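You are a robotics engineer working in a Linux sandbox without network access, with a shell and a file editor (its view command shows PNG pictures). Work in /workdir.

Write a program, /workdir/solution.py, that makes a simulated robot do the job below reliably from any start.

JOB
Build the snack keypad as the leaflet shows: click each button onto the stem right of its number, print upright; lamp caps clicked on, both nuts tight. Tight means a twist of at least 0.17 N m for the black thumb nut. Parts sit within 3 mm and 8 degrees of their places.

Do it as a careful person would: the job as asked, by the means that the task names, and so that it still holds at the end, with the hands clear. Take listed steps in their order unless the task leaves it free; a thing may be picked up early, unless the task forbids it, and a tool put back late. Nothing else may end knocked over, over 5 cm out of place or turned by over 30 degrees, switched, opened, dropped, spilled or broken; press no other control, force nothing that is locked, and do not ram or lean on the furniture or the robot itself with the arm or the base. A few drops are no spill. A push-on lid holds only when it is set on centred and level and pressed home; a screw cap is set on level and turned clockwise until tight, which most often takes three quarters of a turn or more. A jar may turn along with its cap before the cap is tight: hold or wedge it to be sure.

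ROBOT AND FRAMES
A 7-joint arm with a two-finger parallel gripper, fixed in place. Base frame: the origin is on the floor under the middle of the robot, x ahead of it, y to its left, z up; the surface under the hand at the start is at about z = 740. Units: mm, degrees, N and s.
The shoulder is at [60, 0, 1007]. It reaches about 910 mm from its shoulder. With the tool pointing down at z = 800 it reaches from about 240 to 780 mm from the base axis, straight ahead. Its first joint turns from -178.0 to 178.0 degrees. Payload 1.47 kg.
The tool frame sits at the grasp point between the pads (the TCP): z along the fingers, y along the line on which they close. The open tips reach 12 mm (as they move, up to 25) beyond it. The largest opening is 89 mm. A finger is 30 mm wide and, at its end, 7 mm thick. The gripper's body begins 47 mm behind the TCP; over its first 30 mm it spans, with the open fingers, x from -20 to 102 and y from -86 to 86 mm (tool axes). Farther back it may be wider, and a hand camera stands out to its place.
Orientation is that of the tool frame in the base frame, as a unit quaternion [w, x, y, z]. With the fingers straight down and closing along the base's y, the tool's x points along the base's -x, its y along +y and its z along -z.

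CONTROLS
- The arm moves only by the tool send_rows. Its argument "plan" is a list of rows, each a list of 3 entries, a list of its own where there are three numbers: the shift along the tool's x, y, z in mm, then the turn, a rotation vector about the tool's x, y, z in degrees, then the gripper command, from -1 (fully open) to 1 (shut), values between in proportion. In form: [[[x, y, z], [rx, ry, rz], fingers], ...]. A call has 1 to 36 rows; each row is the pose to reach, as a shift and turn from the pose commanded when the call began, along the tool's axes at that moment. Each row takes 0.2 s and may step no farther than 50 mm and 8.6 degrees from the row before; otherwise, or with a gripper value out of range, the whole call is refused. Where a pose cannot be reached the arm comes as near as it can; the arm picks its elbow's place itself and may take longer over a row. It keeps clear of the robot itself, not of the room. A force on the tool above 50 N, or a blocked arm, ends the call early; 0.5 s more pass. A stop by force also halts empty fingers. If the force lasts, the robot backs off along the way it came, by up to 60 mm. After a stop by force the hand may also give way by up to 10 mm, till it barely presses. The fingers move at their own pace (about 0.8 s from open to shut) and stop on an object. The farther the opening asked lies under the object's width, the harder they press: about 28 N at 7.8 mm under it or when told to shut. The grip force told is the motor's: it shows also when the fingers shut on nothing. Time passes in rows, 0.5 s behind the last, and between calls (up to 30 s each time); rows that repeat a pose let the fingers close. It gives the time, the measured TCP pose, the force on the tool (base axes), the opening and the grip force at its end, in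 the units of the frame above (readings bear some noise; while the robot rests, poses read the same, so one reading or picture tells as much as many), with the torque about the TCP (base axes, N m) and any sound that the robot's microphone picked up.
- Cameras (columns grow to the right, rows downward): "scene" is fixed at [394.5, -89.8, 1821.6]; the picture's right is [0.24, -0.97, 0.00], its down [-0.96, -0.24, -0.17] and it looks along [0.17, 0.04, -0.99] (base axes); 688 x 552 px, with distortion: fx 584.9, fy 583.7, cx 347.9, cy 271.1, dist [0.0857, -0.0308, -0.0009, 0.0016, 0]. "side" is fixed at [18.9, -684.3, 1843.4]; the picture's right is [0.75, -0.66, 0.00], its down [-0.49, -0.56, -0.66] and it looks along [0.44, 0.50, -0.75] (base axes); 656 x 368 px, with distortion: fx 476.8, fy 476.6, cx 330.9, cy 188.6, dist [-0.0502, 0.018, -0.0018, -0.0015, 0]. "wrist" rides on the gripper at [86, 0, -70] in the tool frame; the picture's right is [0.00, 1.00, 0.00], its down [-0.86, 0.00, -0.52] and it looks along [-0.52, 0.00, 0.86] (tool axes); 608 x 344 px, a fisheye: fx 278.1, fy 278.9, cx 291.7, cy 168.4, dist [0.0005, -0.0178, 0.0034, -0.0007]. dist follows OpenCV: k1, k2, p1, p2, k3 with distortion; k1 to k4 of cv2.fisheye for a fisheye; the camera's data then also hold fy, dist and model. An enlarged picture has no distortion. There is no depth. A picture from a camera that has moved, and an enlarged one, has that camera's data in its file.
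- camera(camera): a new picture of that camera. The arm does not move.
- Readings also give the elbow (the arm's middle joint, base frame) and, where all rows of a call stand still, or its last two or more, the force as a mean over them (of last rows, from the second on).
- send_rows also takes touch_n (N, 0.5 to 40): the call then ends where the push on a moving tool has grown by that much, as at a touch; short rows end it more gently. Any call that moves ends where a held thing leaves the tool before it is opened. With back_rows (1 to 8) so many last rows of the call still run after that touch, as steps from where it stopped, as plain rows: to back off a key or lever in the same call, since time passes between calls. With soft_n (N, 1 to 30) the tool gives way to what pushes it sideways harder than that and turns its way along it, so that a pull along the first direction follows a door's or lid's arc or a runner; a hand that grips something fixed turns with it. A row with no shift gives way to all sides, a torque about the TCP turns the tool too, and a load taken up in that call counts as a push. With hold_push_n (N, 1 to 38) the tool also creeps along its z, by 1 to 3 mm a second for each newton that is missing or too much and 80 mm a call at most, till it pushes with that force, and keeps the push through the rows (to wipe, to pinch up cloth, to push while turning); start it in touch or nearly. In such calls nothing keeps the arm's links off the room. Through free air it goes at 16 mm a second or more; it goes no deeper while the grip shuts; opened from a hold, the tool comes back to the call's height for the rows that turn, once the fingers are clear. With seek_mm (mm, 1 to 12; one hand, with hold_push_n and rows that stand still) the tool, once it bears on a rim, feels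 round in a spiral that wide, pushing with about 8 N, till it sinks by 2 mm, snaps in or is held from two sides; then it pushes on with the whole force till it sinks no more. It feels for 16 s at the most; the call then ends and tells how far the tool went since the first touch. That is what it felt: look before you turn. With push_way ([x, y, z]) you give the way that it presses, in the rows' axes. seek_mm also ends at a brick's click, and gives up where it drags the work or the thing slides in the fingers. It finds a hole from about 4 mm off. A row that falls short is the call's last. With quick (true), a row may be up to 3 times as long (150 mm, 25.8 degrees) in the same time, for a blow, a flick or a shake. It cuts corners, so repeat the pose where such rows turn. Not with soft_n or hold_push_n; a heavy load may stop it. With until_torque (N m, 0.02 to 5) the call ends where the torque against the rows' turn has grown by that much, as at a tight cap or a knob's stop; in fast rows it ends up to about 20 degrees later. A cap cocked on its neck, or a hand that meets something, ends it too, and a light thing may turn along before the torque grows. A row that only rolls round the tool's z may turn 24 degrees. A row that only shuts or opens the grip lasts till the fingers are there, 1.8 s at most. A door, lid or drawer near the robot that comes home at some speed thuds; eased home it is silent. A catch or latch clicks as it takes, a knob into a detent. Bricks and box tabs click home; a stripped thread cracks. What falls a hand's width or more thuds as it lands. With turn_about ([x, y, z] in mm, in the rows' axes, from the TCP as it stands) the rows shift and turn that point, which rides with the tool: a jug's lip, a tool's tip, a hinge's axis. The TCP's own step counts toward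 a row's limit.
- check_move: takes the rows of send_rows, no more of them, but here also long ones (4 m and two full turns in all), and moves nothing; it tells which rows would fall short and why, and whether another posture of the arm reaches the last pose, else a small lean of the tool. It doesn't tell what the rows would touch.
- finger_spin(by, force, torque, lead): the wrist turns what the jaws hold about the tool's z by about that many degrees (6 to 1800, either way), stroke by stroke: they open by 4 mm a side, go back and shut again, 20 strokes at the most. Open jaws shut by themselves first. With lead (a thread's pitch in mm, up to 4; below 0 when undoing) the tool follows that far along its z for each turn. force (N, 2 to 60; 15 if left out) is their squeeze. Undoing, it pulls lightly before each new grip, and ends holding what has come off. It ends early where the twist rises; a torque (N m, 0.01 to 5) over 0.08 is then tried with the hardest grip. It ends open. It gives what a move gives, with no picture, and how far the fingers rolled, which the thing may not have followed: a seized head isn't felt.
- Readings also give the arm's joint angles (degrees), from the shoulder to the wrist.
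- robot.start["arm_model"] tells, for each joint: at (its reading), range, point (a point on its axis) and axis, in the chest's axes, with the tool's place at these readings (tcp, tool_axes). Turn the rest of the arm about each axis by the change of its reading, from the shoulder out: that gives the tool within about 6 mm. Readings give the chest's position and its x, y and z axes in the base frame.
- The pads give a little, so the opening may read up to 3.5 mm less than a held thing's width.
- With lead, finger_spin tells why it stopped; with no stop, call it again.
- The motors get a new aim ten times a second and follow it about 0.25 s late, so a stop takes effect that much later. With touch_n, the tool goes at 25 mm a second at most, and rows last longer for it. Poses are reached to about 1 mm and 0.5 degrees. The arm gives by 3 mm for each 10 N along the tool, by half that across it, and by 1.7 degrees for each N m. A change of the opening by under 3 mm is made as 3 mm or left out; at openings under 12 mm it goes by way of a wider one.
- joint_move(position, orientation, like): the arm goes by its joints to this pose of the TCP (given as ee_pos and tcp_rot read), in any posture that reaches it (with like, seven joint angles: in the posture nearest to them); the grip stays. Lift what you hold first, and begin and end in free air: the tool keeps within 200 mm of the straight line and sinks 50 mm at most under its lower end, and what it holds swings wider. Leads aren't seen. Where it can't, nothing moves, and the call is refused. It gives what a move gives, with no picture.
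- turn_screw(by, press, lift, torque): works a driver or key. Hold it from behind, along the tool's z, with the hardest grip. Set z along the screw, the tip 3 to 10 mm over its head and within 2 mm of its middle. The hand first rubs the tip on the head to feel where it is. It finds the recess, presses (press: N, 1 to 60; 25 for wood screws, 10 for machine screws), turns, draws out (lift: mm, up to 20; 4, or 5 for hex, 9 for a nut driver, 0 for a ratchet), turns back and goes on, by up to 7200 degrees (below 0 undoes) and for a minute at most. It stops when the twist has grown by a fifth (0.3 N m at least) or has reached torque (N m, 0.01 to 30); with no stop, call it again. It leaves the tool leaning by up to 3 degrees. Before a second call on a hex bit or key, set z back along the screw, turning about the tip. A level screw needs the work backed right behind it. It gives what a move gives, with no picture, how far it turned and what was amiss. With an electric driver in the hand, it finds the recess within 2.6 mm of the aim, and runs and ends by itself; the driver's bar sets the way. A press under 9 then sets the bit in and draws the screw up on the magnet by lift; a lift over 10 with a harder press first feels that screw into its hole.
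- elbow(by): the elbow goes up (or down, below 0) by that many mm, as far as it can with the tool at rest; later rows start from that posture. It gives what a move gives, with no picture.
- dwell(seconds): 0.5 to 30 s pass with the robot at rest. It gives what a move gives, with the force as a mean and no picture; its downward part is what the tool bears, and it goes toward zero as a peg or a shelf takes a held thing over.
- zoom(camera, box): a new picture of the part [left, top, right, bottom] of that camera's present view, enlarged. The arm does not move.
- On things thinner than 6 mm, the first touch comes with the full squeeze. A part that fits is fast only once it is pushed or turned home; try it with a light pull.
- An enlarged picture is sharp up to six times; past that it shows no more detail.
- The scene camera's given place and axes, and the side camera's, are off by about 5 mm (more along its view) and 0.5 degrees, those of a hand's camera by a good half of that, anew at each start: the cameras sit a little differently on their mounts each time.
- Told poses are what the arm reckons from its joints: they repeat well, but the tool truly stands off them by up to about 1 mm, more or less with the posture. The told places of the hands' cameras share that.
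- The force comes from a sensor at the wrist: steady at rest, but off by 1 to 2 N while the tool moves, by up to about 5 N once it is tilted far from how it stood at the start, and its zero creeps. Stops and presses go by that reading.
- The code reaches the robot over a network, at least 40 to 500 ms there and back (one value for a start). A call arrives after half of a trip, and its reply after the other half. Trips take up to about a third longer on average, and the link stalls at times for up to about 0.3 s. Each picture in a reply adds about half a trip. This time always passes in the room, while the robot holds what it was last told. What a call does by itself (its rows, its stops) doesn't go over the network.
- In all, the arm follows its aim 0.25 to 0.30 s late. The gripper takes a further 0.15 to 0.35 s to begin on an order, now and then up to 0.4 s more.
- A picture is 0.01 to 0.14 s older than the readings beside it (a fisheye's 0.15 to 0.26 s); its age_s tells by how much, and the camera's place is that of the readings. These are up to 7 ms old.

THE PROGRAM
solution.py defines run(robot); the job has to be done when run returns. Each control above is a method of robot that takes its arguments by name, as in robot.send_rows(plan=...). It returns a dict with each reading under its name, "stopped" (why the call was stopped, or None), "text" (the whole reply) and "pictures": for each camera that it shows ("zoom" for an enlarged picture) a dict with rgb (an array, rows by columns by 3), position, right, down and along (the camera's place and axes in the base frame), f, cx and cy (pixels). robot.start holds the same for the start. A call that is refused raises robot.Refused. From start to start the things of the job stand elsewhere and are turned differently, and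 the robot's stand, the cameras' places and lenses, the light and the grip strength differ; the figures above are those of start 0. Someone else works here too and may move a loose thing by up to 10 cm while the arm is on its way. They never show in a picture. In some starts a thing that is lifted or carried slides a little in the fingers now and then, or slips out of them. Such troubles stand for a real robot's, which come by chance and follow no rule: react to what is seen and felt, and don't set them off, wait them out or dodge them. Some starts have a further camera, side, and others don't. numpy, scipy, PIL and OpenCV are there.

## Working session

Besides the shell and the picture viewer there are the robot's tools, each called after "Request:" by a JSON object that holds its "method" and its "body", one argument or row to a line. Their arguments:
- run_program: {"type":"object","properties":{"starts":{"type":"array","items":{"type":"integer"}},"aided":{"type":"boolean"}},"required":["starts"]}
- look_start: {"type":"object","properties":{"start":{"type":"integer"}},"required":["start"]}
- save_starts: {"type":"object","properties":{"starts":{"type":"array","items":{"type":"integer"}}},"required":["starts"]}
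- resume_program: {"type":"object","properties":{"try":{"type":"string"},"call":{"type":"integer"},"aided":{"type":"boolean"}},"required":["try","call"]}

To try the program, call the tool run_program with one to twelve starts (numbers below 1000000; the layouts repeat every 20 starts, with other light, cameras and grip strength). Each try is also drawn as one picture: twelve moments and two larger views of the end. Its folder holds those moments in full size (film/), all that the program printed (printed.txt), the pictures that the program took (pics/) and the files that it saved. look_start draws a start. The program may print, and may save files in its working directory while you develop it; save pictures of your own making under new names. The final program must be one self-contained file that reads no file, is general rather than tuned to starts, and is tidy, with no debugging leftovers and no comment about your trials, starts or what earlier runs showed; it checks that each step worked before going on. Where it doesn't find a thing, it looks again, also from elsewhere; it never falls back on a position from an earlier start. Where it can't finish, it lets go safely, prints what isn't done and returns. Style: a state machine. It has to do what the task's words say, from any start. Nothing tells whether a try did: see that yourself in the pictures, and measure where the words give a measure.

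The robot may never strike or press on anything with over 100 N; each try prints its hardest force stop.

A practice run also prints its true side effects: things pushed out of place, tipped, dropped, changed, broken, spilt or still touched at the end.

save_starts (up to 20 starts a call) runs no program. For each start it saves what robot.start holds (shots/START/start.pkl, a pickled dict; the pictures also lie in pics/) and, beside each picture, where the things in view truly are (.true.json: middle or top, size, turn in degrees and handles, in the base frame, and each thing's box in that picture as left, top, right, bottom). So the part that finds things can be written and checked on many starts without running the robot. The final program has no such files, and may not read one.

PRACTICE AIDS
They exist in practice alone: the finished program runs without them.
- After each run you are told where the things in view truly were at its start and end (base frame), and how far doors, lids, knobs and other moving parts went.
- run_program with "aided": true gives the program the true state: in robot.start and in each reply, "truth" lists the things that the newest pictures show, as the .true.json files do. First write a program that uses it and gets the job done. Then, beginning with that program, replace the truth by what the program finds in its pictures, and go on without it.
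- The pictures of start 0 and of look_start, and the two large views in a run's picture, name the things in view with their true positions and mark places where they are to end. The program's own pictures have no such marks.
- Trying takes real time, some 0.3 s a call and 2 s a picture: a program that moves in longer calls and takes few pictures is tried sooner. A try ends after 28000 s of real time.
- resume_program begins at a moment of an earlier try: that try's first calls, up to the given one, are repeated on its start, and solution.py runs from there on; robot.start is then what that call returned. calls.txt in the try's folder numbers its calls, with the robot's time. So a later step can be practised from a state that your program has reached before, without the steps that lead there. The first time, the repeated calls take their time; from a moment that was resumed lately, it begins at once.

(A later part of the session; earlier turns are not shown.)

View /tmp/nuts.png

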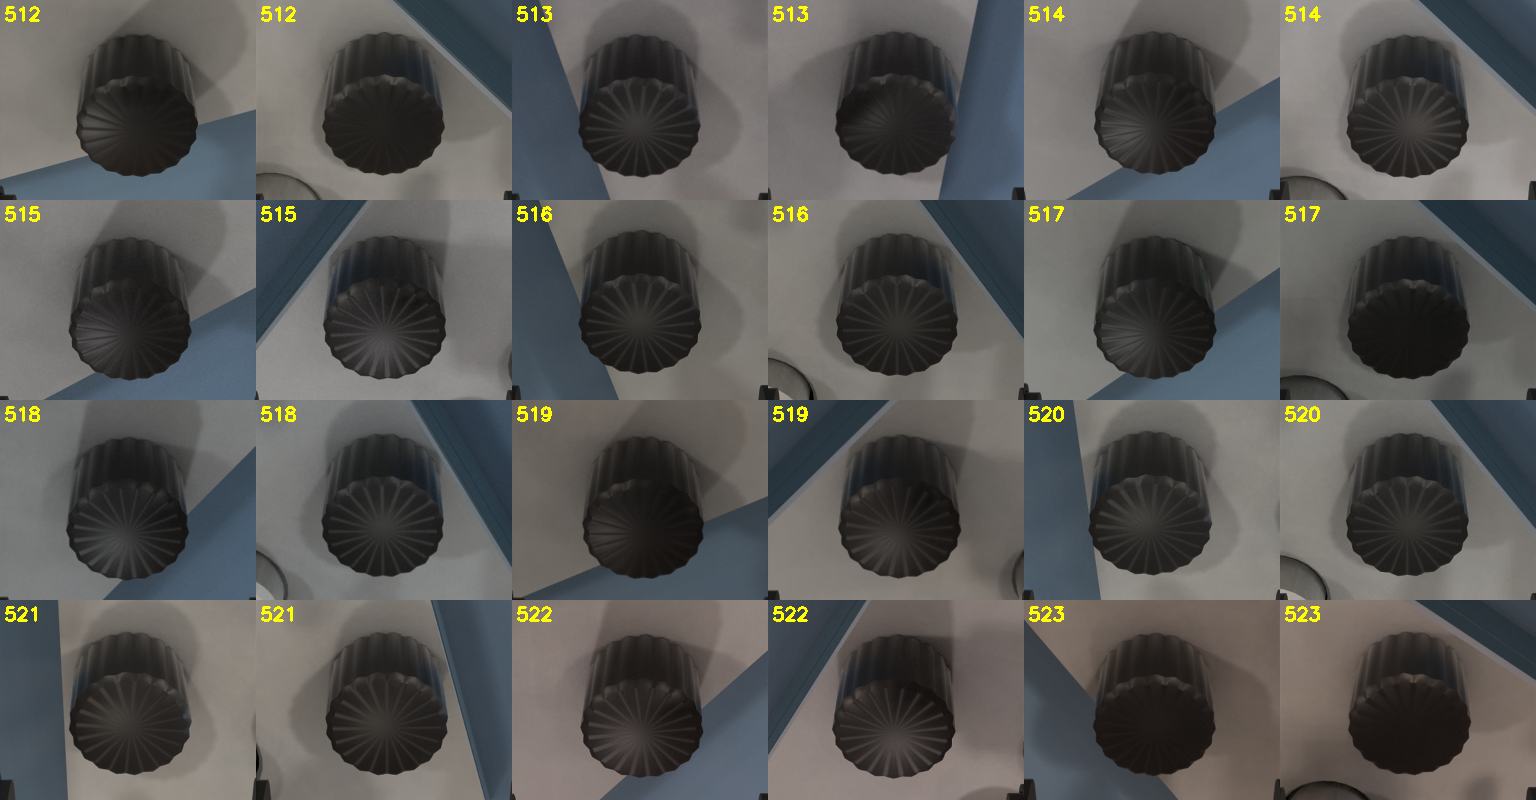

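```bash
cd /workdir; python3 - <<'E'
import glob, cv2, numpy as np, os
d='runs/042_start513'
calls=[l.split() for l in open(d+'/calls.txt') if l.strip() and l.split()[0].isdigit()]
kinds=[c[3] for c in calls]
pics=sorted(glob.glob(d+'/pics/*_zoom.png'),key=lambda p:int(os.path.basename(p).split('_')[0]))
zs=[i for i,k in enumerate(kinds) if k=='zoom']
tiles=[]
for k in range(-30,0):
    im=cv2.imread(pics[k])
    t=cv2.resize(im,(256,int(256*im.shape[0]/im.shape[1])),interpolation=cv2.INTER_AREA)
    c=np.zeros((200,256,3),np.uint8); h=min(200,t.shape[0]); o=(t.shape[0]-h)//2; c[:h]=t[o:o+h]
    cv2.putText(c,calls[zs[k]][0],(4,20),cv2.FONT_HERSHEY_SIMPLEX,0.6,(0,255,255),2)
    tiles.append(c)
cv2.imwrite('/tmp/s513.png',np.vstack([np.hstack(tiles[i:i+6]) for i in range(0,len(tiles),6)]))
E
cmp solution.py keep/solution_042.py && echo same
```

```text
same
```

View /tmp/s513.png

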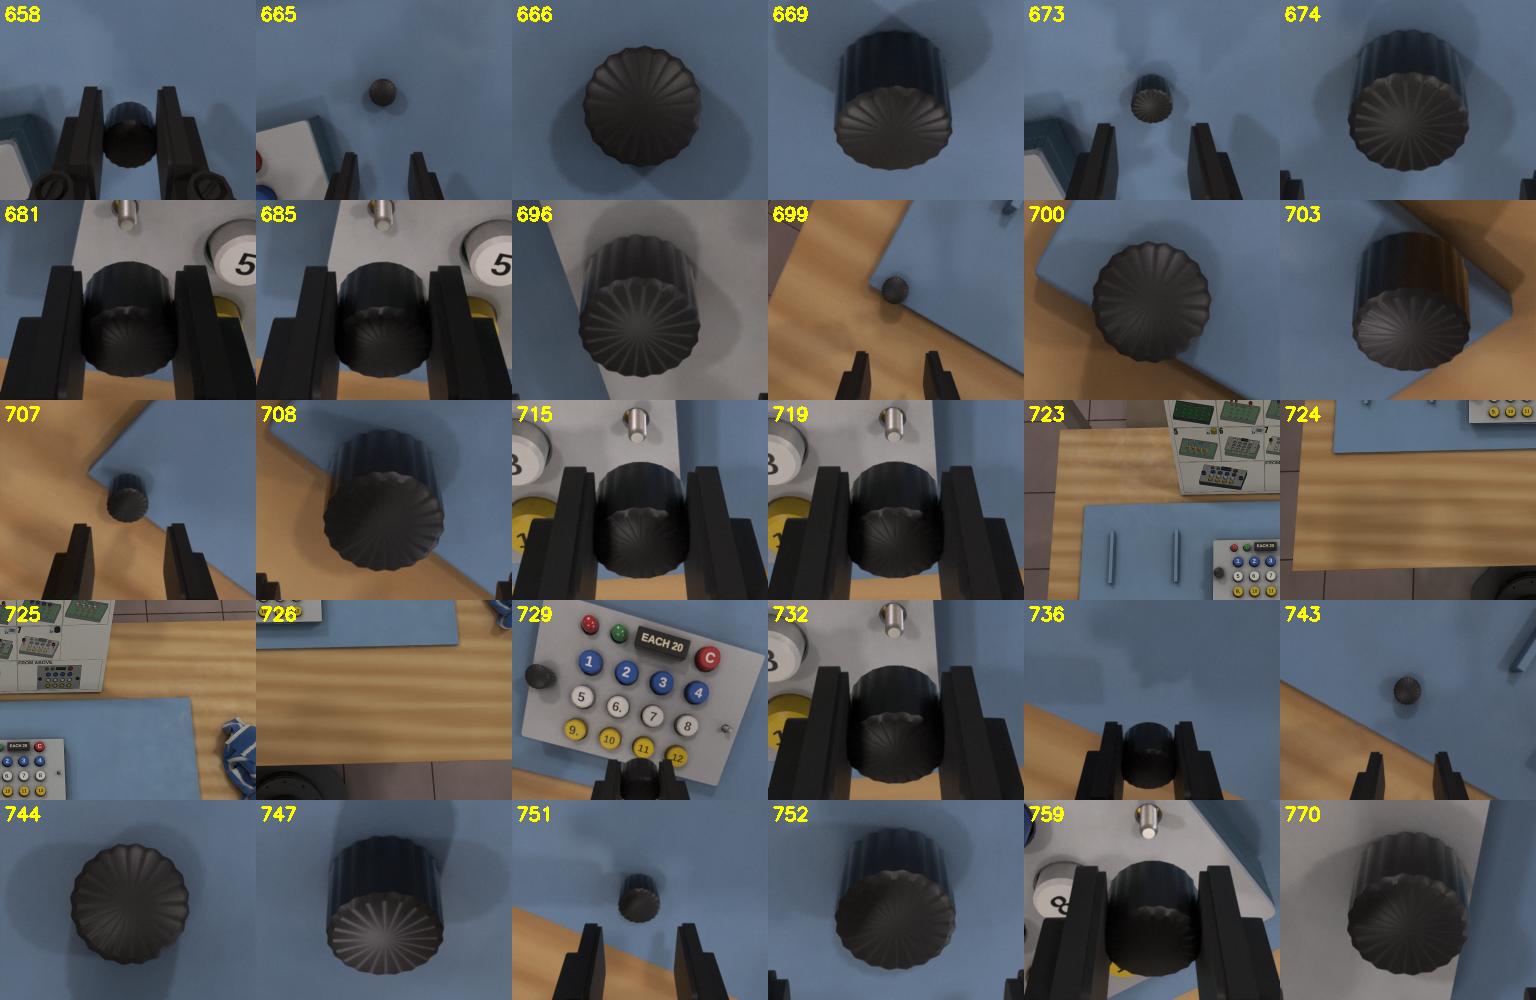

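Request:
{"method": "run_program", "body": {
  "starts": [524,525,526,527,528,529,530,531,532,533,534,535]
}}

```text
start 524: the program ran to its end; ended at 1477 s after 743 calls; force stops 0; side effects: none; picture: runs/043_start524/film.png
truly, at the start (base frame, mm): face plate middle [655.0, 215.0, 772.0], turned -90.0 degrees; number button middle [629.0, -294.0, 757.0], turned -115.0 degrees; number button middle [660.0, -422.0, 757.0], turned 92.0 degrees; number button middle [520.0, -295.0, 757.0], turned -93.0 degrees; number button middle [522.0, -404.0, 757.0], turned -105.0 degrees; number button middle [519.0, -351.0, 757.0], turned -99.0 degrees; number button middle [577.0, -245.0, 757.0], turned -75.0 degrees; number button middle [576.0, -346.0, 757.0], turned -99.0 degrees; number button middle [578.0, -400.0, 757.0], turned -108.0 degrees; number button middle [440.0, -177.0, 749.0], turned -170.0 degrees; number button middle [630.0, -351.0, 757.0], turned -93.0 degrees; number button middle [578.0, -299.0, 757.0], turned -75.0 degrees; number button middle [633.0, -242.0, 757.0], turned -103.0 degrees; cancel button middle [454.0, 93.0, 751.0], turned -92.0 degrees; red lamp cap middle [553.0, 173.0, 755.0], turned 143.0 degrees; green lamp cap middle [557.0, 205.0, 755.0], turned -5.0 degrees
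truly, at the end (base frame, mm): face plate middle [611.0, -70.0, 789.0], turned -90.0 degrees; number button middle [630.0, -13.0, 784.0], turned -91.0 degrees; number button middle [630.0, -51.0, 784.0], turned -89.0 degrees; number button middle [630.0, -89.0, 784.0], turned -88.0 degrees; number button middle [630.0, -127.0, 784.0], turned -89.0 degrees; number button middle [594.0, -13.0, 784.0], turned -90.0 degrees; number button middle [594.0, -51.0, 784.0], turned -91.0 degrees; number button middle [594.0, -89.0, 784.0], turned -91.0 degrees; number button middle [594.0, -127.0, 784.0], turned -89.0 degrees; number button middle [558.0, -13.0, 784.0], turned -90.0 degrees; number button middle [558.0, -51.0, 784.0], turned -90.0 degrees; number button middle [558.0, -89.0, 784.0], turned -90.0 degrees; number button middle [558.0, -127.0, 784.0], turned -89.0 degrees; cancel button middle [665.0, -127.0, 784.0], turned -90.0 degrees; red lamp cap middle [665.0, -4.0, 784.0], turned -82.0 degrees; green lamp cap middle [665.0, -34.0, 784.0], turned 10.0 degrees
The keypad is built.

start 525: the program ran to its end; ended at 1469 s after 736 calls; force stops 0; side effects: none; picture: runs/043_start525/film.png
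truly, at the start (base frame, mm): face plate middle [655.0, 215.0, 772.0], turned -90.0 degrees; number button middle [629.0, -294.0, 757.0], turned -115.0 degrees; number button middle [628.0, -445.0, 757.0], turned -84.0 degrees; number button middle [464.0, -286.0, 753.0], turned 23.0 degrees; number button middle [359.0, -392.0, 749.0], turned 43.0 degrees; number button middle [452.0, -363.0, 751.0], turned -86.0 degrees; number button middle [577.0, -245.0, 757.0], turned -75.0 degrees; number button middle [576.0, -346.0, 757.0], turned -99.0 degrees; number button middle [578.0, -400.0, 757.0], turned -108.0 degrees; number button middle [377.0, -144.0, 749.0], turned 23.0 degrees; number button middle [625.0, -362.0, 757.0], turned 138.0 degrees; number button middle [578.0, -299.0, 757.0], turned -75.0 degrees; number button middle [660.0, -249.0, 757.0], turned 14.0 degrees; cancel button middle [528.0, 82.0, 757.0], turned 28.0 degrees; red lamp cap middle [412.0, 44.0, 747.0], turned 178.0 degrees; green lamp cap middle [404.0, 119.0, 747.0], turned -136.0 degrees
truly, at the end (base frame, mm): face plate middle [610.0, -69.0, 789.0], turned -90.0 degrees; number button middle [630.0, -13.0, 784.0], turned -91.0 degrees; number button middle [630.0, -51.0, 784.0], turned -89.0 degrees; number button middle [630.0, -89.0, 784.0], turned -91.0 degrees; number button middle [630.0, -127.0, 784.0], turned -90.0 degrees; number button middle [594.0, -13.0, 784.0], turned -90.0 degrees; number button middle [594.0, -51.0, 784.0], turned -90.0 degrees; number button middle [594.0, -89.0, 784.0], turned -91.0 degrees; number button middle [594.0, -127.0, 784.0], turned -89.0 degrees; number button middle [558.0, -13.0, 784.0], turned -91.0 degrees; number button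 middle [558.0, -51.0, 784.0], turned -90.0 degrees; number button middle [558.0, -89.0, 784.0], turned -90.0 degrees; number button middle [558.0, -127.0, 784.0], turned -91.0 degrees; cancel button middle [665.0, -127.0, 784.0], turned -89.0 degrees; red lamp cap middle [665.0, -4.0, 784.0], turned 108.0 degrees; green lamp cap middle [665.0, -34.0, 784.0], turned 21.0 degrees
The keypad is built.

start 526: the program ran to its end; ended at 1520 s after 939 calls; force stops 0; side effects: panel nut1 on the floor; picture: runs/043_start526/film.png
truly, at the start (base frame, mm): face plate middle [705.0, 315.0, 772.0], turned -90.0 degrees; number button middle [679.0, -194.0, 757.0], turned -115.0 degrees; number button middle [735.0, -362.0, 757.0], turned 17.0 degrees; number button middle [570.0, -195.0, 757.0], turned -93.0 degrees; number button middle [560.0, -359.0, 757.0], turned -4.0 degrees; number button middle [569.0, -251.0, 757.0], turned -99.0 degrees; number button middle [634.0, -119.0, 757.0], turned -59.0 degrees; number button middle [626.0, -246.0, 757.0], turned -99.0 degrees; number button middle [658.0, -333.0, 757.0], turned 85.0 degrees; number button middle [574.0, -132.0, 757.0], turned 34.0 degrees; number button middle [751.0, -233.0, 757.0], turned -31.0 degrees; number button middle [628.0, -199.0, 757.0], turned -75.0 degrees; number button middle [683.0, -142.0, 757.0], turned -103.0 degrees; cancel button middle [488.0, 244.0, 749.0], turned 162.0 degrees; red lamp cap middle [423.0, 97.0, 747.0], turned -114.0 degrees; green lamp cap middle [504.0, 311.0, 747.0], turned 121.0 degrees
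truly, at the end (base frame, mm): face plate middle [660.0, 29.0, 789.0], turned -90.0 degrees; number button middle [680.0, 87.0, 784.0], turned -89.0 degrees; number button middle [680.0, 49.0, 784.0], turned -89.0 degrees; number button middle [680.0, 11.0, 784.0], turned -89.0 degrees; number button middle [680.0, -27.0, 784.0], turned -92.0 degrees; number button middle [644.0, 87.0, 784.0], turned -90.0 degrees; number button middle [644.0, 49.0, 784.0], turned -90.0 degrees; number button middle [644.0, 11.0, 784.0], turned -91.0 degrees; number button middle [644.0, -27.0, 784.0], turned -90.0 degrees; number button middle [608.0, 87.0, 784.0], turned -91.0 degrees; number button middle [608.0, 49.0, 784.0], turned -89.0 degrees; number button middle [608.0, 11.0, 784.0], turned -90.0 degrees; number button middle [608.0, -27.0, 784.0], turned -90.0 degrees; cancel button middle [715.0, -27.0, 784.0], turned -89.0 degrees; red lamp cap middle [715.0, 96.0, 784.0], turned -109.0 degrees; green lamp cap middle [715.0, 66.0, 784.0], turned 138.0 degrees
left nut: a move was stopped: the held thing left the tool; the commanded pose is now the measured one
right nut: too many tries to search
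Not done: right nut

start 527: the program ran to its end; ended at 1527 s after 723 calls; force stops 0; side effects: none; picture: runs/043_start527/film.png
truly, at the start (base frame, mm): face plate middle [655.0, 215.0, 772.0], turned -90.0 degrees; number button middle [648.0, -302.0, 757.0], turned 131.0 degrees; number button middle [632.0, -473.0, 757.0], turned 48.0 degrees; number button middle [454.0, -292.0, 751.0], turned 72.0 degrees; number button middle [358.0, -363.0, 749.0], turned -119.0 degrees; number button middle [519.0, -351.0, 757.0], turned -99.0 degrees; number button middle [577.0, -245.0, 757.0], turned -75.0 degrees; number button middle [576.0, -346.0, 757.0], turned -99.0 degrees; number button middle [611.0, -423.0, 757.0], turned -64.0 degrees; number button middle [449.0, -206.0, 751.0], turned -91.0 degrees; number button middle [630.0, -351.0, 757.0], turned -93.0 degrees; number button middle [578.0, -299.0, 757.0], turned -75.0 degrees; number button middle [684.0, -216.0, 757.0], turned -18.0 degrees; cancel button middle [490.0, 106.0, 757.0], turned -68.0 degrees; red lamp cap middle [488.0, 49.0, 755.0], turned 9.0 degrees; green lamp cap middle [441.0, 209.0, 747.0], turned 166.0 degrees
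truly, at the end (base frame, mm): face plate middle [610.0, -70.0, 789.0], turned -90.0 degrees; number button middle [630.0, -13.0, 784.0], turned -91.0 degrees; number button middle [630.0, -51.0, 784.0], turned -89.0 degrees; number button middle [630.0, -89.0, 784.0], turned -89.0 degrees; number button middle [630.0, -127.0, 784.0], turned -90.0 degrees; number button middle [594.0, -13.0, 784.0], turned -90.0 degrees; number button middle [594.0, -51.0, 784.0], turned -90.0 degrees; number button middle [594.0, -89.0, 784.0], turned -90.0 degrees; number button middle [594.0, -127.0, 784.0], turned -90.0 degrees; number button middle [558.0, -13.0, 784.0], turned -90.0 degrees; number button middle [558.0, -51.0, 784.0], turned -90.0 degrees; number button middle [558.0, -89.0, 784.0], turned -90.0 degrees; number button middle [558.0, -127.0, 784.0], turned -90.0 degrees; cancel button middle [665.0, -127.0, 784.0], turned -89.0 degrees; red lamp cap middle [665.0, -4.0, 784.0], turned -77.0 degrees; green lamp cap middle [665.0, -34.0, 784.0], turned -141.0 degrees
The keypad is built.

start 528: the program ran to its end; ended at 1384 s after 726 calls; force stops 0; side effects: none; picture: runs/043_start528/film.png
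truly, at the start (base frame, mm): face plate middle [655.0, 365.0, 772.0], turned -90.0 degrees; number button middle [631.0, -153.0, 757.0], turned 58.0 degrees; number button middle [651.0, -288.0, 757.0], turned -115.0 degrees; number button middle [520.0, -145.0, 757.0], turned -93.0 degrees; number button middle [430.0, -262.0, 749.0], turned -87.0 degrees; number button middle [488.0, -195.0, 757.0], turned 159.0 degrees; number button middle [577.0, -95.0, 757.0], turned -75.0 degrees; number button middle [576.0, -196.0, 757.0], turned -99.0 degrees; number button middle [580.0, -272.0, 757.0], turned -162.0 degrees; number button middle [511.0, -68.0, 757.0], turned 77.0 degrees; number button middle [657.0, -208.0, 757.0], turned 39.0 degrees; number button middle [578.0, -149.0, 757.0], turned -75.0 degrees; number button middle [706.0, -79.0, 757.0], turned 62.0 degrees; cancel button middle [544.0, 235.0, 757.0], turned 157.0 degrees; red lamp cap middle [458.0, 165.0, 747.0], turned -169.0 degrees; green lamp cap middle [555.0, 364.0, 755.0], turned 32.0 degrees
truly, at the end (base frame, mm): face plate middle [611.0, 81.0, 789.0], turned -90.0 degrees; number button middle [630.0, 137.0, 784.0], turned -90.0 degrees; number button middle [630.0, 99.0, 784.0], turned -90.0 degrees; number button middle [630.0, 61.0, 784.0], turned -90.0 degrees; number button middle [630.0, 23.0, 784.0], turned -90.0 degrees; number button middle [594.0, 137.0, 784.0], turned -91.0 degrees; number button middle [594.0, 99.0, 784.0], turned -90.0 degrees; number button middle [594.0, 61.0, 784.0], turned -91.0 degrees; number button middle [594.0, 23.0, 784.0], turned -90.0 degrees; number button middle [558.0, 137.0, 784.0], turned -90.0 degrees; number button middle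 [558.0, 99.0, 784.0], turned -90.0 degrees; number button middle [558.0, 61.0, 784.0], turned -90.0 degrees; number button middle [558.0, 23.0, 784.0], turned -90.0 degrees; cancel button middle [665.0, 23.0, 784.0], turned -91.0 degrees; red lamp cap middle [665.0, 146.0, 784.0], turned -9.0 degrees; green lamp cap middle [665.0, 116.0, 784.0], turned -127.0 degrees
green cap: a part is no longer where it was
The keypad is built.

start 529: the program ran to its end; ended at 1469 s after 765 calls; force stops 0; side effects: none; picture: runs/043_start529/film.png
truly, at the start (base frame, mm): face plate middle [655.0, 215.0, 772.0], turned -90.0 degrees; number button middle [629.0, -294.0, 757.0], turned -115.0 degrees; number button middle [662.0, -402.0, 757.0], turned -44.0 degrees; number button middle [402.0, -176.0, 749.0], turned -104.0 degrees; number button middle [398.0, -381.0, 749.0], turned -134.0 degrees; number button middle [516.0, -327.0, 757.0], turned -7.0 degrees; number button middle [577.0, -245.0, 757.0], turned -75.0 degrees; number button middle [576.0, -346.0, 757.0], turned -99.0 degrees; number button middle [578.0, -400.0, 757.0], turned -108.0 degrees; number button middle [443.0, -180.0, 749.0], turned -84.0 degrees; number button middle [630.0, -351.0, 757.0], turned -93.0 degrees; number button middle [578.0, -299.0, 757.0], turned -75.0 degrees; number button middle [680.0, -233.0, 757.0], turned -24.0 degrees; cancel button middle [525.0, 100.0, 757.0], turned -99.0 degrees; red lamp cap middle [367.0, 144.0, 747.0], turned -159.0 degrees; green lamp cap middle [414.0, 229.0, 747.0], turned -143.0 degrees
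truly, at the end (base frame, mm): face plate middle [609.0, -70.0, 789.0], turned -90.0 degrees; number button middle [629.0, -13.0, 784.0], turned -90.0 degrees; number button middle [629.0, -51.0, 784.0], turned -89.0 degrees; number button middle [629.0, -89.0, 784.0], turned -90.0 degrees; number button middle [629.0, -127.0, 784.0], turned -91.0 degrees; number button middle [593.0, -13.0, 784.0], turned -91.0 degrees; number button middle [593.0, -51.0, 784.0], turned -91.0 degrees; number button middle [593.0, -89.0, 784.0], turned -91.0 degrees; number button middle [593.0, -127.0, 784.0], turned -89.0 degrees; number button middle [557.0, -13.0, 784.0], turned -91.0 degrees; number button middle [557.0, -51.0, 784.0], turned -89.0 degrees; number button middle [557.0, -89.0, 784.0], turned -90.0 degrees; number button middle [557.0, -127.0, 784.0], turned -90.0 degrees; cancel button middle [664.0, -127.0, 784.0], turned -89.0 degrees; red lamp cap middle [664.0, -4.0, 784.0], turned -60.0 degrees; green lamp cap middle [664.0, -34.0, 784.0], turned -174.0 degrees
1: it has turned in the fingers
The keypad is built.

start 530: the program ran to its end; ended at 1450 s after 671 calls; force stops 0; side effects: none; picture: runs/043_start530/film.png
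truly, at the start (base frame, mm): face plate middle [655.0, 215.0, 772.0], turned -90.0 degrees; number button middle [630.0, -305.0, 757.0], turned -28.0 degrees; number button middle [610.0, -464.0, 757.0], turned -130.0 degrees; number button middle [392.0, -278.0, 749.0], turned 9.0 degrees; number button middle [423.0, -362.0, 749.0], turned -27.0 degrees; number button middle [519.0, -351.0, 757.0], turned -99.0 degrees; number button middle [577.0, -245.0, 757.0], turned -75.0 degrees; number button middle [576.0, -346.0, 757.0], turned -99.0 degrees; number button middle [578.0, -400.0, 757.0], turned -108.0 degrees; number button middle [421.0, -158.0, 749.0], turned 70.0 degrees; number button middle [630.0, -351.0, 757.0], turned -93.0 degrees; number button middle [578.0, -299.0, 757.0], turned -75.0 degrees; number button middle [633.0, -242.0, 757.0], turned -103.0 degrees; cancel button middle [525.0, 100.0, 757.0], turned -99.0 degrees; red lamp cap middle [494.0, 208.0, 755.0], turned -106.0 degrees; green lamp cap middle [482.0, 71.0, 755.0], turned -15.0 degrees
truly, at the end (base frame, mm): face plate middle [609.0, -71.0, 789.0], turned -90.0 degrees; number button middle [630.0, -13.0, 784.0], turned -90.0 degrees; number button middle [630.0, -51.0, 784.0], turned -90.0 degrees; number button middle [630.0, -89.0, 784.0], turned -90.0 degrees; number button middle [630.0, -127.0, 784.0], turned -90.0 degrees; number button middle [594.0, -13.0, 784.0], turned -90.0 degrees; number button middle [594.0, -51.0, 784.0], turned -90.0 degrees; number button middle [594.0, -89.0, 784.0], turned -91.0 degrees; number button middle [594.0, -127.0, 784.0], turned -88.0 degrees; number button middle [558.0, -13.0, 784.0], turned -91.0 degrees; number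 button middle [558.0, -51.0, 784.0], turned -90.0 degrees; number button middle [558.0, -89.0, 784.0], turned -90.0 degrees; number button middle [558.0, -127.0, 784.0], turned -90.0 degrees; cancel button middle [665.0, -127.0, 784.0], turned -89.0 degrees; red lamp cap middle [665.0, -4.0, 784.0], turned 80.0 degrees; green lamp cap middle [665.0, -34.0, 784.0], turned -126.0 degrees
The keypad is built.

start 531: the program ran to its end; ended at 2166 s after 813 calls; force stops 0; side effects: none; picture: runs/043_start531/film.png
truly, at the start (base frame, mm): face plate middle [705.0, 265.0, 772.0], turned -90.0 degrees; number button middle [679.0, -244.0, 757.0], turned -115.0 degrees; number button middle [675.0, -424.0, 757.0], turned 156.0 degrees; number button middle [570.0, -245.0, 757.0], turned -93.0 degrees; number button middle [559.0, -435.0, 757.0], turned 65.0 degrees; number button middle [569.0, -301.0, 757.0], turned -99.0 degrees; number button middle [627.0, -195.0, 757.0], turned -75.0 degrees; number button middle [626.0, -296.0, 757.0], turned -99.0 degrees; number button middle [628.0, -350.0, 757.0], turned -108.0 degrees; number button middle [436.0, -135.0, 749.0], turned 108.0 degrees; number button middle [680.0, -301.0, 757.0], turned -93.0 degrees; number button middle [628.0, -249.0, 757.0], turned -75.0 degrees; number button middle [683.0, -192.0, 757.0], turned -103.0 degrees; cancel button middle [436.0, 147.0, 749.0], turned 62.0 degrees; red lamp cap middle [586.0, 127.0, 755.0], turned -104.0 degrees; green lamp cap middle [544.0, 108.0, 755.0], turned -152.0 degrees
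truly, at the end (base frame, mm): face plate middle [660.0, -20.0, 789.0], turned -90.0 degrees; number button middle [679.0, 37.0, 784.0], turned -91.0 degrees; number button middle [680.0, -1.0, 784.0], turned -89.0 degrees; number button middle [680.0, -39.0, 784.0], turned -88.0 degrees; number button middle [680.0, -77.0, 784.0], turned -89.0 degrees; number button middle [643.0, 36.0, 784.0], turned -90.0 degrees; number button middle [644.0, -2.0, 784.0], turned -90.0 degrees; number button middle [644.0, -40.0, 784.0], turned -91.0 degrees; number button middle [644.0, -78.0, 784.0], turned -88.0 degrees; number button middle [607.0, 36.0, 784.0], turned -90.0 degrees; number button middle [608.0, -2.0, 784.0], turned -90.0 degrees; number button middle [608.0, -40.0, 784.0], turned -90.0 degrees; number button middle [608.0, -78.0, 784.0], turned -89.0 degrees; cancel button middle [715.0, -77.0, 784.0], turned -89.0 degrees; red lamp cap middle [714.0, 46.0, 784.0], turned 80.0 degrees; green lamp cap middle [714.0, 16.0, 784.0], turned 154.0 degrees
The keypad is built.

start 532: the program ran to its end; ended at 1371 s after 851 calls; force stops 0; side effects: none; picture: runs/043_start532/film.png
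truly, at the start (base frame, mm): face plate middle [655.0, 215.0, 772.0], turned -90.0 degrees; number button middle [629.0, -294.0, 757.0], turned -115.0 degrees; number button middle [633.0, -404.0, 757.0], turned -90.0 degrees; number button middle [324.0, -241.0, 749.0], turned -148.0 degrees; number button middle [522.0, -388.0, 757.0], turned -163.0 degrees; number button middle [410.0, -251.0, 749.0], turned -33.0 degrees; number button middle [577.0, -245.0, 757.0], turned -75.0 degrees; number button middle [576.0, -346.0, 757.0], turned -99.0 degrees; number button middle [586.0, -389.0, 757.0], turned 37.0 degrees; number button middle [420.0, -179.0, 749.0], turned -125.0 degrees; number button middle [630.0, -351.0, 757.0], turned -93.0 degrees; number button middle [578.0, -299.0, 757.0], turned -75.0 degrees; number button middle [653.0, -218.0, 757.0], turned -166.0 degrees; cancel button middle [510.0, 76.0, 757.0], turned 58.0 degrees; red lamp cap middle [403.0, -22.0, 747.0], turned -39.0 degrees; green lamp cap middle [434.0, 154.0, 747.0], turned 23.0 degrees
truly, at the end (base frame, mm): face plate middle [610.0, -70.0, 789.0], turned -90.0 degrees; number button middle [630.0, -13.0, 784.0], turned -91.0 degrees; number button middle [630.0, -51.0, 784.0], turned -89.0 degrees; number button middle [630.0, -89.0, 784.0], turned -89.0 degrees; number button middle [630.0, -127.0, 784.0], turned -91.0 degrees; number button middle [594.0, -13.0, 784.0], turned -90.0 degrees; number button middle [594.0, -51.0, 784.0], turned -91.0 degrees; number button middle [594.0, -89.0, 784.0], turned -90.0 degrees; number button middle [594.0, -127.0, 784.0], turned -88.0 degrees; number button middle [558.0, -13.0, 784.0], turned -90.0 degrees; number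 button middle [558.0, -51.0, 784.0], turned -90.0 degrees; number button middle [558.0, -89.0, 784.0], turned -90.0 degrees; number button middle [558.0, -127.0, 784.0], turned -89.0 degrees; cancel button middle [665.0, -127.0, 784.0], turned -90.0 degrees; red lamp cap middle [665.0, -4.0, 784.0], turned 79.0 degrees; green lamp cap middle [665.0, -34.0, 784.0], turned 19.0 degrees
right nut: a move was stopped: the held thing left the tool; the commanded pose is now the measured one
right nut: too many tries to search
Not done: right nut

start 533: the program ran to its end; ended at 1390 s after 671 calls; force stops 0; side effects: none; picture: runs/043_start533/film.png
truly, at the start (base frame, mm): face plate middle [705.0, 315.0, 772.0], turned -90.0 degrees; number button middle [683.0, -207.0, 757.0], turned 167.0 degrees; number button middle [757.0, -280.0, 757.0], turned -66.0 degrees; number button middle [422.0, -82.0, 749.0], turned -144.0 degrees; number button middle [572.0, -304.0, 757.0], turned -105.0 degrees; number button middle [569.0, -251.0, 757.0], turned -99.0 degrees; number button middle [627.0, -145.0, 757.0], turned -75.0 degrees; number button middle [626.0, -246.0, 757.0], turned -99.0 degrees; number button middle [628.0, -300.0, 757.0], turned -108.0 degrees; number button middle [478.0, -168.0, 749.0], turned -150.0 degrees; number button middle [680.0, -251.0, 757.0], turned -93.0 degrees; number button middle [628.0, -199.0, 757.0], turned -75.0 degrees; number button middle [683.0, -142.0, 757.0], turned -103.0 degrees; cancel button middle [547.0, 294.0, 757.0], turned 131.0 degrees; red lamp cap middle [580.0, 186.0, 755.0], turned -163.0 degrees; green lamp cap middle [386.0, 143.0, 747.0], turned 2.0 degrees
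truly, at the end (base frame, mm): face plate middle [660.0, 30.0, 789.0], turned -90.0 degrees; number button middle [680.0, 87.0, 784.0], turned -91.0 degrees; number button middle [680.0, 49.0, 784.0], turned -89.0 degrees; number button middle [680.0, 11.0, 784.0], turned -89.0 degrees; number button middle [680.0, -27.0, 784.0], turned -90.0 degrees; number button middle [644.0, 87.0, 784.0], turned -91.0 degrees; number button middle [644.0, 49.0, 784.0], turned -89.0 degrees; number button middle [644.0, 11.0, 784.0], turned -90.0 degrees; number button middle [644.0, -27.0, 784.0], turned -89.0 degrees; number button middle [608.0, 87.0, 784.0], turned -91.0 degrees; number button middle [608.0, 49.0, 784.0], turned -90.0 degrees; number button middle [608.0, 11.0, 784.0], turned -89.0 degrees; number button middle [608.0, -27.0, 784.0], turned -90.0 degrees; cancel button middle [715.0, -27.0, 784.0], turned -91.0 degrees; red lamp cap middle [715.0, 96.0, 784.0], turned -110.0 degrees; green lamp cap middle [715.0, 66.0, 784.0], turned -47.0 degrees
The keypad is built.

start 534: the program ran to its end; ended at 1388 s after 655 calls; force stops 0; side effects: none; picture: runs/043_start534/film.png
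truly, at the start (base frame, mm): face plate middle [655.0, 315.0, 772.0], turned -90.0 degrees; number button middle [629.0, -194.0, 757.0], turned -115.0 degrees; number button middle [666.0, -309.0, 757.0], turned 22.0 degrees; number button middle [520.0, -195.0, 757.0], turned -93.0 degrees; number button middle [522.0, -304.0, 757.0], turned -105.0 degrees; number button middle [519.0, -251.0, 757.0], turned -99.0 degrees; number button middle [609.0, -134.0, 757.0], turned -11.0 degrees; number button middle [576.0, -246.0, 757.0], turned -99.0 degrees; number button middle [580.0, -289.0, 757.0], turned 147.0 degrees; number button middle [521.0, -142.0, 757.0], turned -80.0 degrees; number button middle [630.0, -251.0, 757.0], turned -93.0 degrees; number button middle [578.0, -199.0, 757.0], turned -75.0 degrees; number button middle [738.0, -93.0, 757.0], turned 91.0 degrees; cancel button middle [504.0, 233.0, 757.0], turned -38.0 degrees; red lamp cap middle [496.0, 310.0, 755.0], turned -69.0 degrees; green lamp cap middle [444.0, 216.0, 747.0], turned 123.0 degrees
truly, at the end (base frame, mm): face plate middle [610.0, 30.0, 789.0], turned -90.0 degrees; number button middle [630.0, 87.0, 784.0], turned -90.0 degrees; number button middle [630.0, 49.0, 784.0], turned -90.0 degrees; number button middle [630.0, 11.0, 784.0], turned -89.0 degrees; number button middle [630.0, -27.0, 784.0], turned -91.0 degrees; number button middle [594.0, 87.0, 784.0], turned -89.0 degrees; number button middle [594.0, 49.0, 784.0], turned -90.0 degrees; number button middle [594.0, 11.0, 784.0], turned -90.0 degrees; number button middle [594.0, -27.0, 784.0], turned -90.0 degrees; number button middle [558.0, 87.0, 784.0], turned -90.0 degrees; number button middle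 [558.0, 49.0, 784.0], turned -91.0 degrees; number button middle [558.0, 11.0, 784.0], turned -90.0 degrees; number button middle [558.0, -27.0, 784.0], turned -89.0 degrees; cancel button middle [665.0, -27.0, 784.0], turned -89.0 degrees; red lamp cap middle [665.0, 96.0, 784.0], turned -83.0 degrees; green lamp cap middle [665.0, 66.0, 784.0], turned -50.0 degrees
6: a move was stopped: stopped in row 3: the held thing left the tool; the commanded pose is now the measured one
The keypad is built.

start 535: the program ran to its end; ended at 1445 s after 648 calls; force stops 0; side effects: none; picture: runs/043_start535/film.png
truly, at the start (base frame, mm): face plate middle [655.0, 315.0, 772.0], turned -90.0 degrees; number button middle [629.0, -194.0, 757.0], turned -115.0 degrees; number button middle [671.0, -294.0, 757.0], turned 60.0 degrees; number button middle [520.0, -195.0, 757.0], turned -93.0 degrees; number button middle [495.0, -296.0, 757.0], turned 164.0 degrees; number button middle [519.0, -251.0, 757.0], turned -99.0 degrees; number button middle [591.0, -116.0, 757.0], turned -73.0 degrees; number button middle [576.0, -246.0, 757.0], turned -99.0 degrees; number button middle [578.0, -300.0, 757.0], turned -108.0 degrees; number button middle [498.0, -100.0, 757.0], turned 26.0 degrees; number button middle [630.0, -251.0, 757.0], turned -93.0 degrees; number button middle [578.0, -199.0, 757.0], turned -75.0 degrees; number button middle [730.0, -106.0, 757.0], turned -179.0 degrees; cancel button middle [481.0, 277.0, 757.0], turned -59.0 degrees; red lamp cap middle [444.0, 103.0, 747.0], turned 52.0 degrees; green lamp cap middle [420.0, 175.0, 747.0], turned 137.0 degrees
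truly, at the end (base frame, mm): face plate middle [610.0, 31.0, 789.0], turned -90.0 degrees; number button middle [630.0, 87.0, 784.0], turned -91.0 degrees; number button middle [630.0, 49.0, 784.0], turned -90.0 degrees; number button middle [630.0, 11.0, 784.0], turned -89.0 degrees; number button middle [630.0, -27.0, 784.0], turned -90.0 degrees; number button middle [594.0, 87.0, 784.0], turned -91.0 degrees; number button middle [594.0, 49.0, 784.0], turned -90.0 degrees; number button middle [594.0, 11.0, 784.0], turned -91.0 degrees; number button middle [594.0, -27.0, 784.0], turned -88.0 degrees; number button middle [558.0, 87.0, 784.0], turned -90.0 degrees; number button middle [558.0, 49.0, 784.0], turned -90.0 degrees; number button middle [558.0, 11.0, 784.0], turned -91.0 degrees; number button middle [558.0, -27.0, 784.0], turned -90.0 degrees; cancel button middle [665.0, -27.0, 784.0], turned -89.0 degrees; red lamp cap middle [665.0, 96.0, 784.0], turned -108.0 degrees; green lamp cap middle [665.0, 66.0, 784.0], turned -113.0 degrees
The keypad is built.
```

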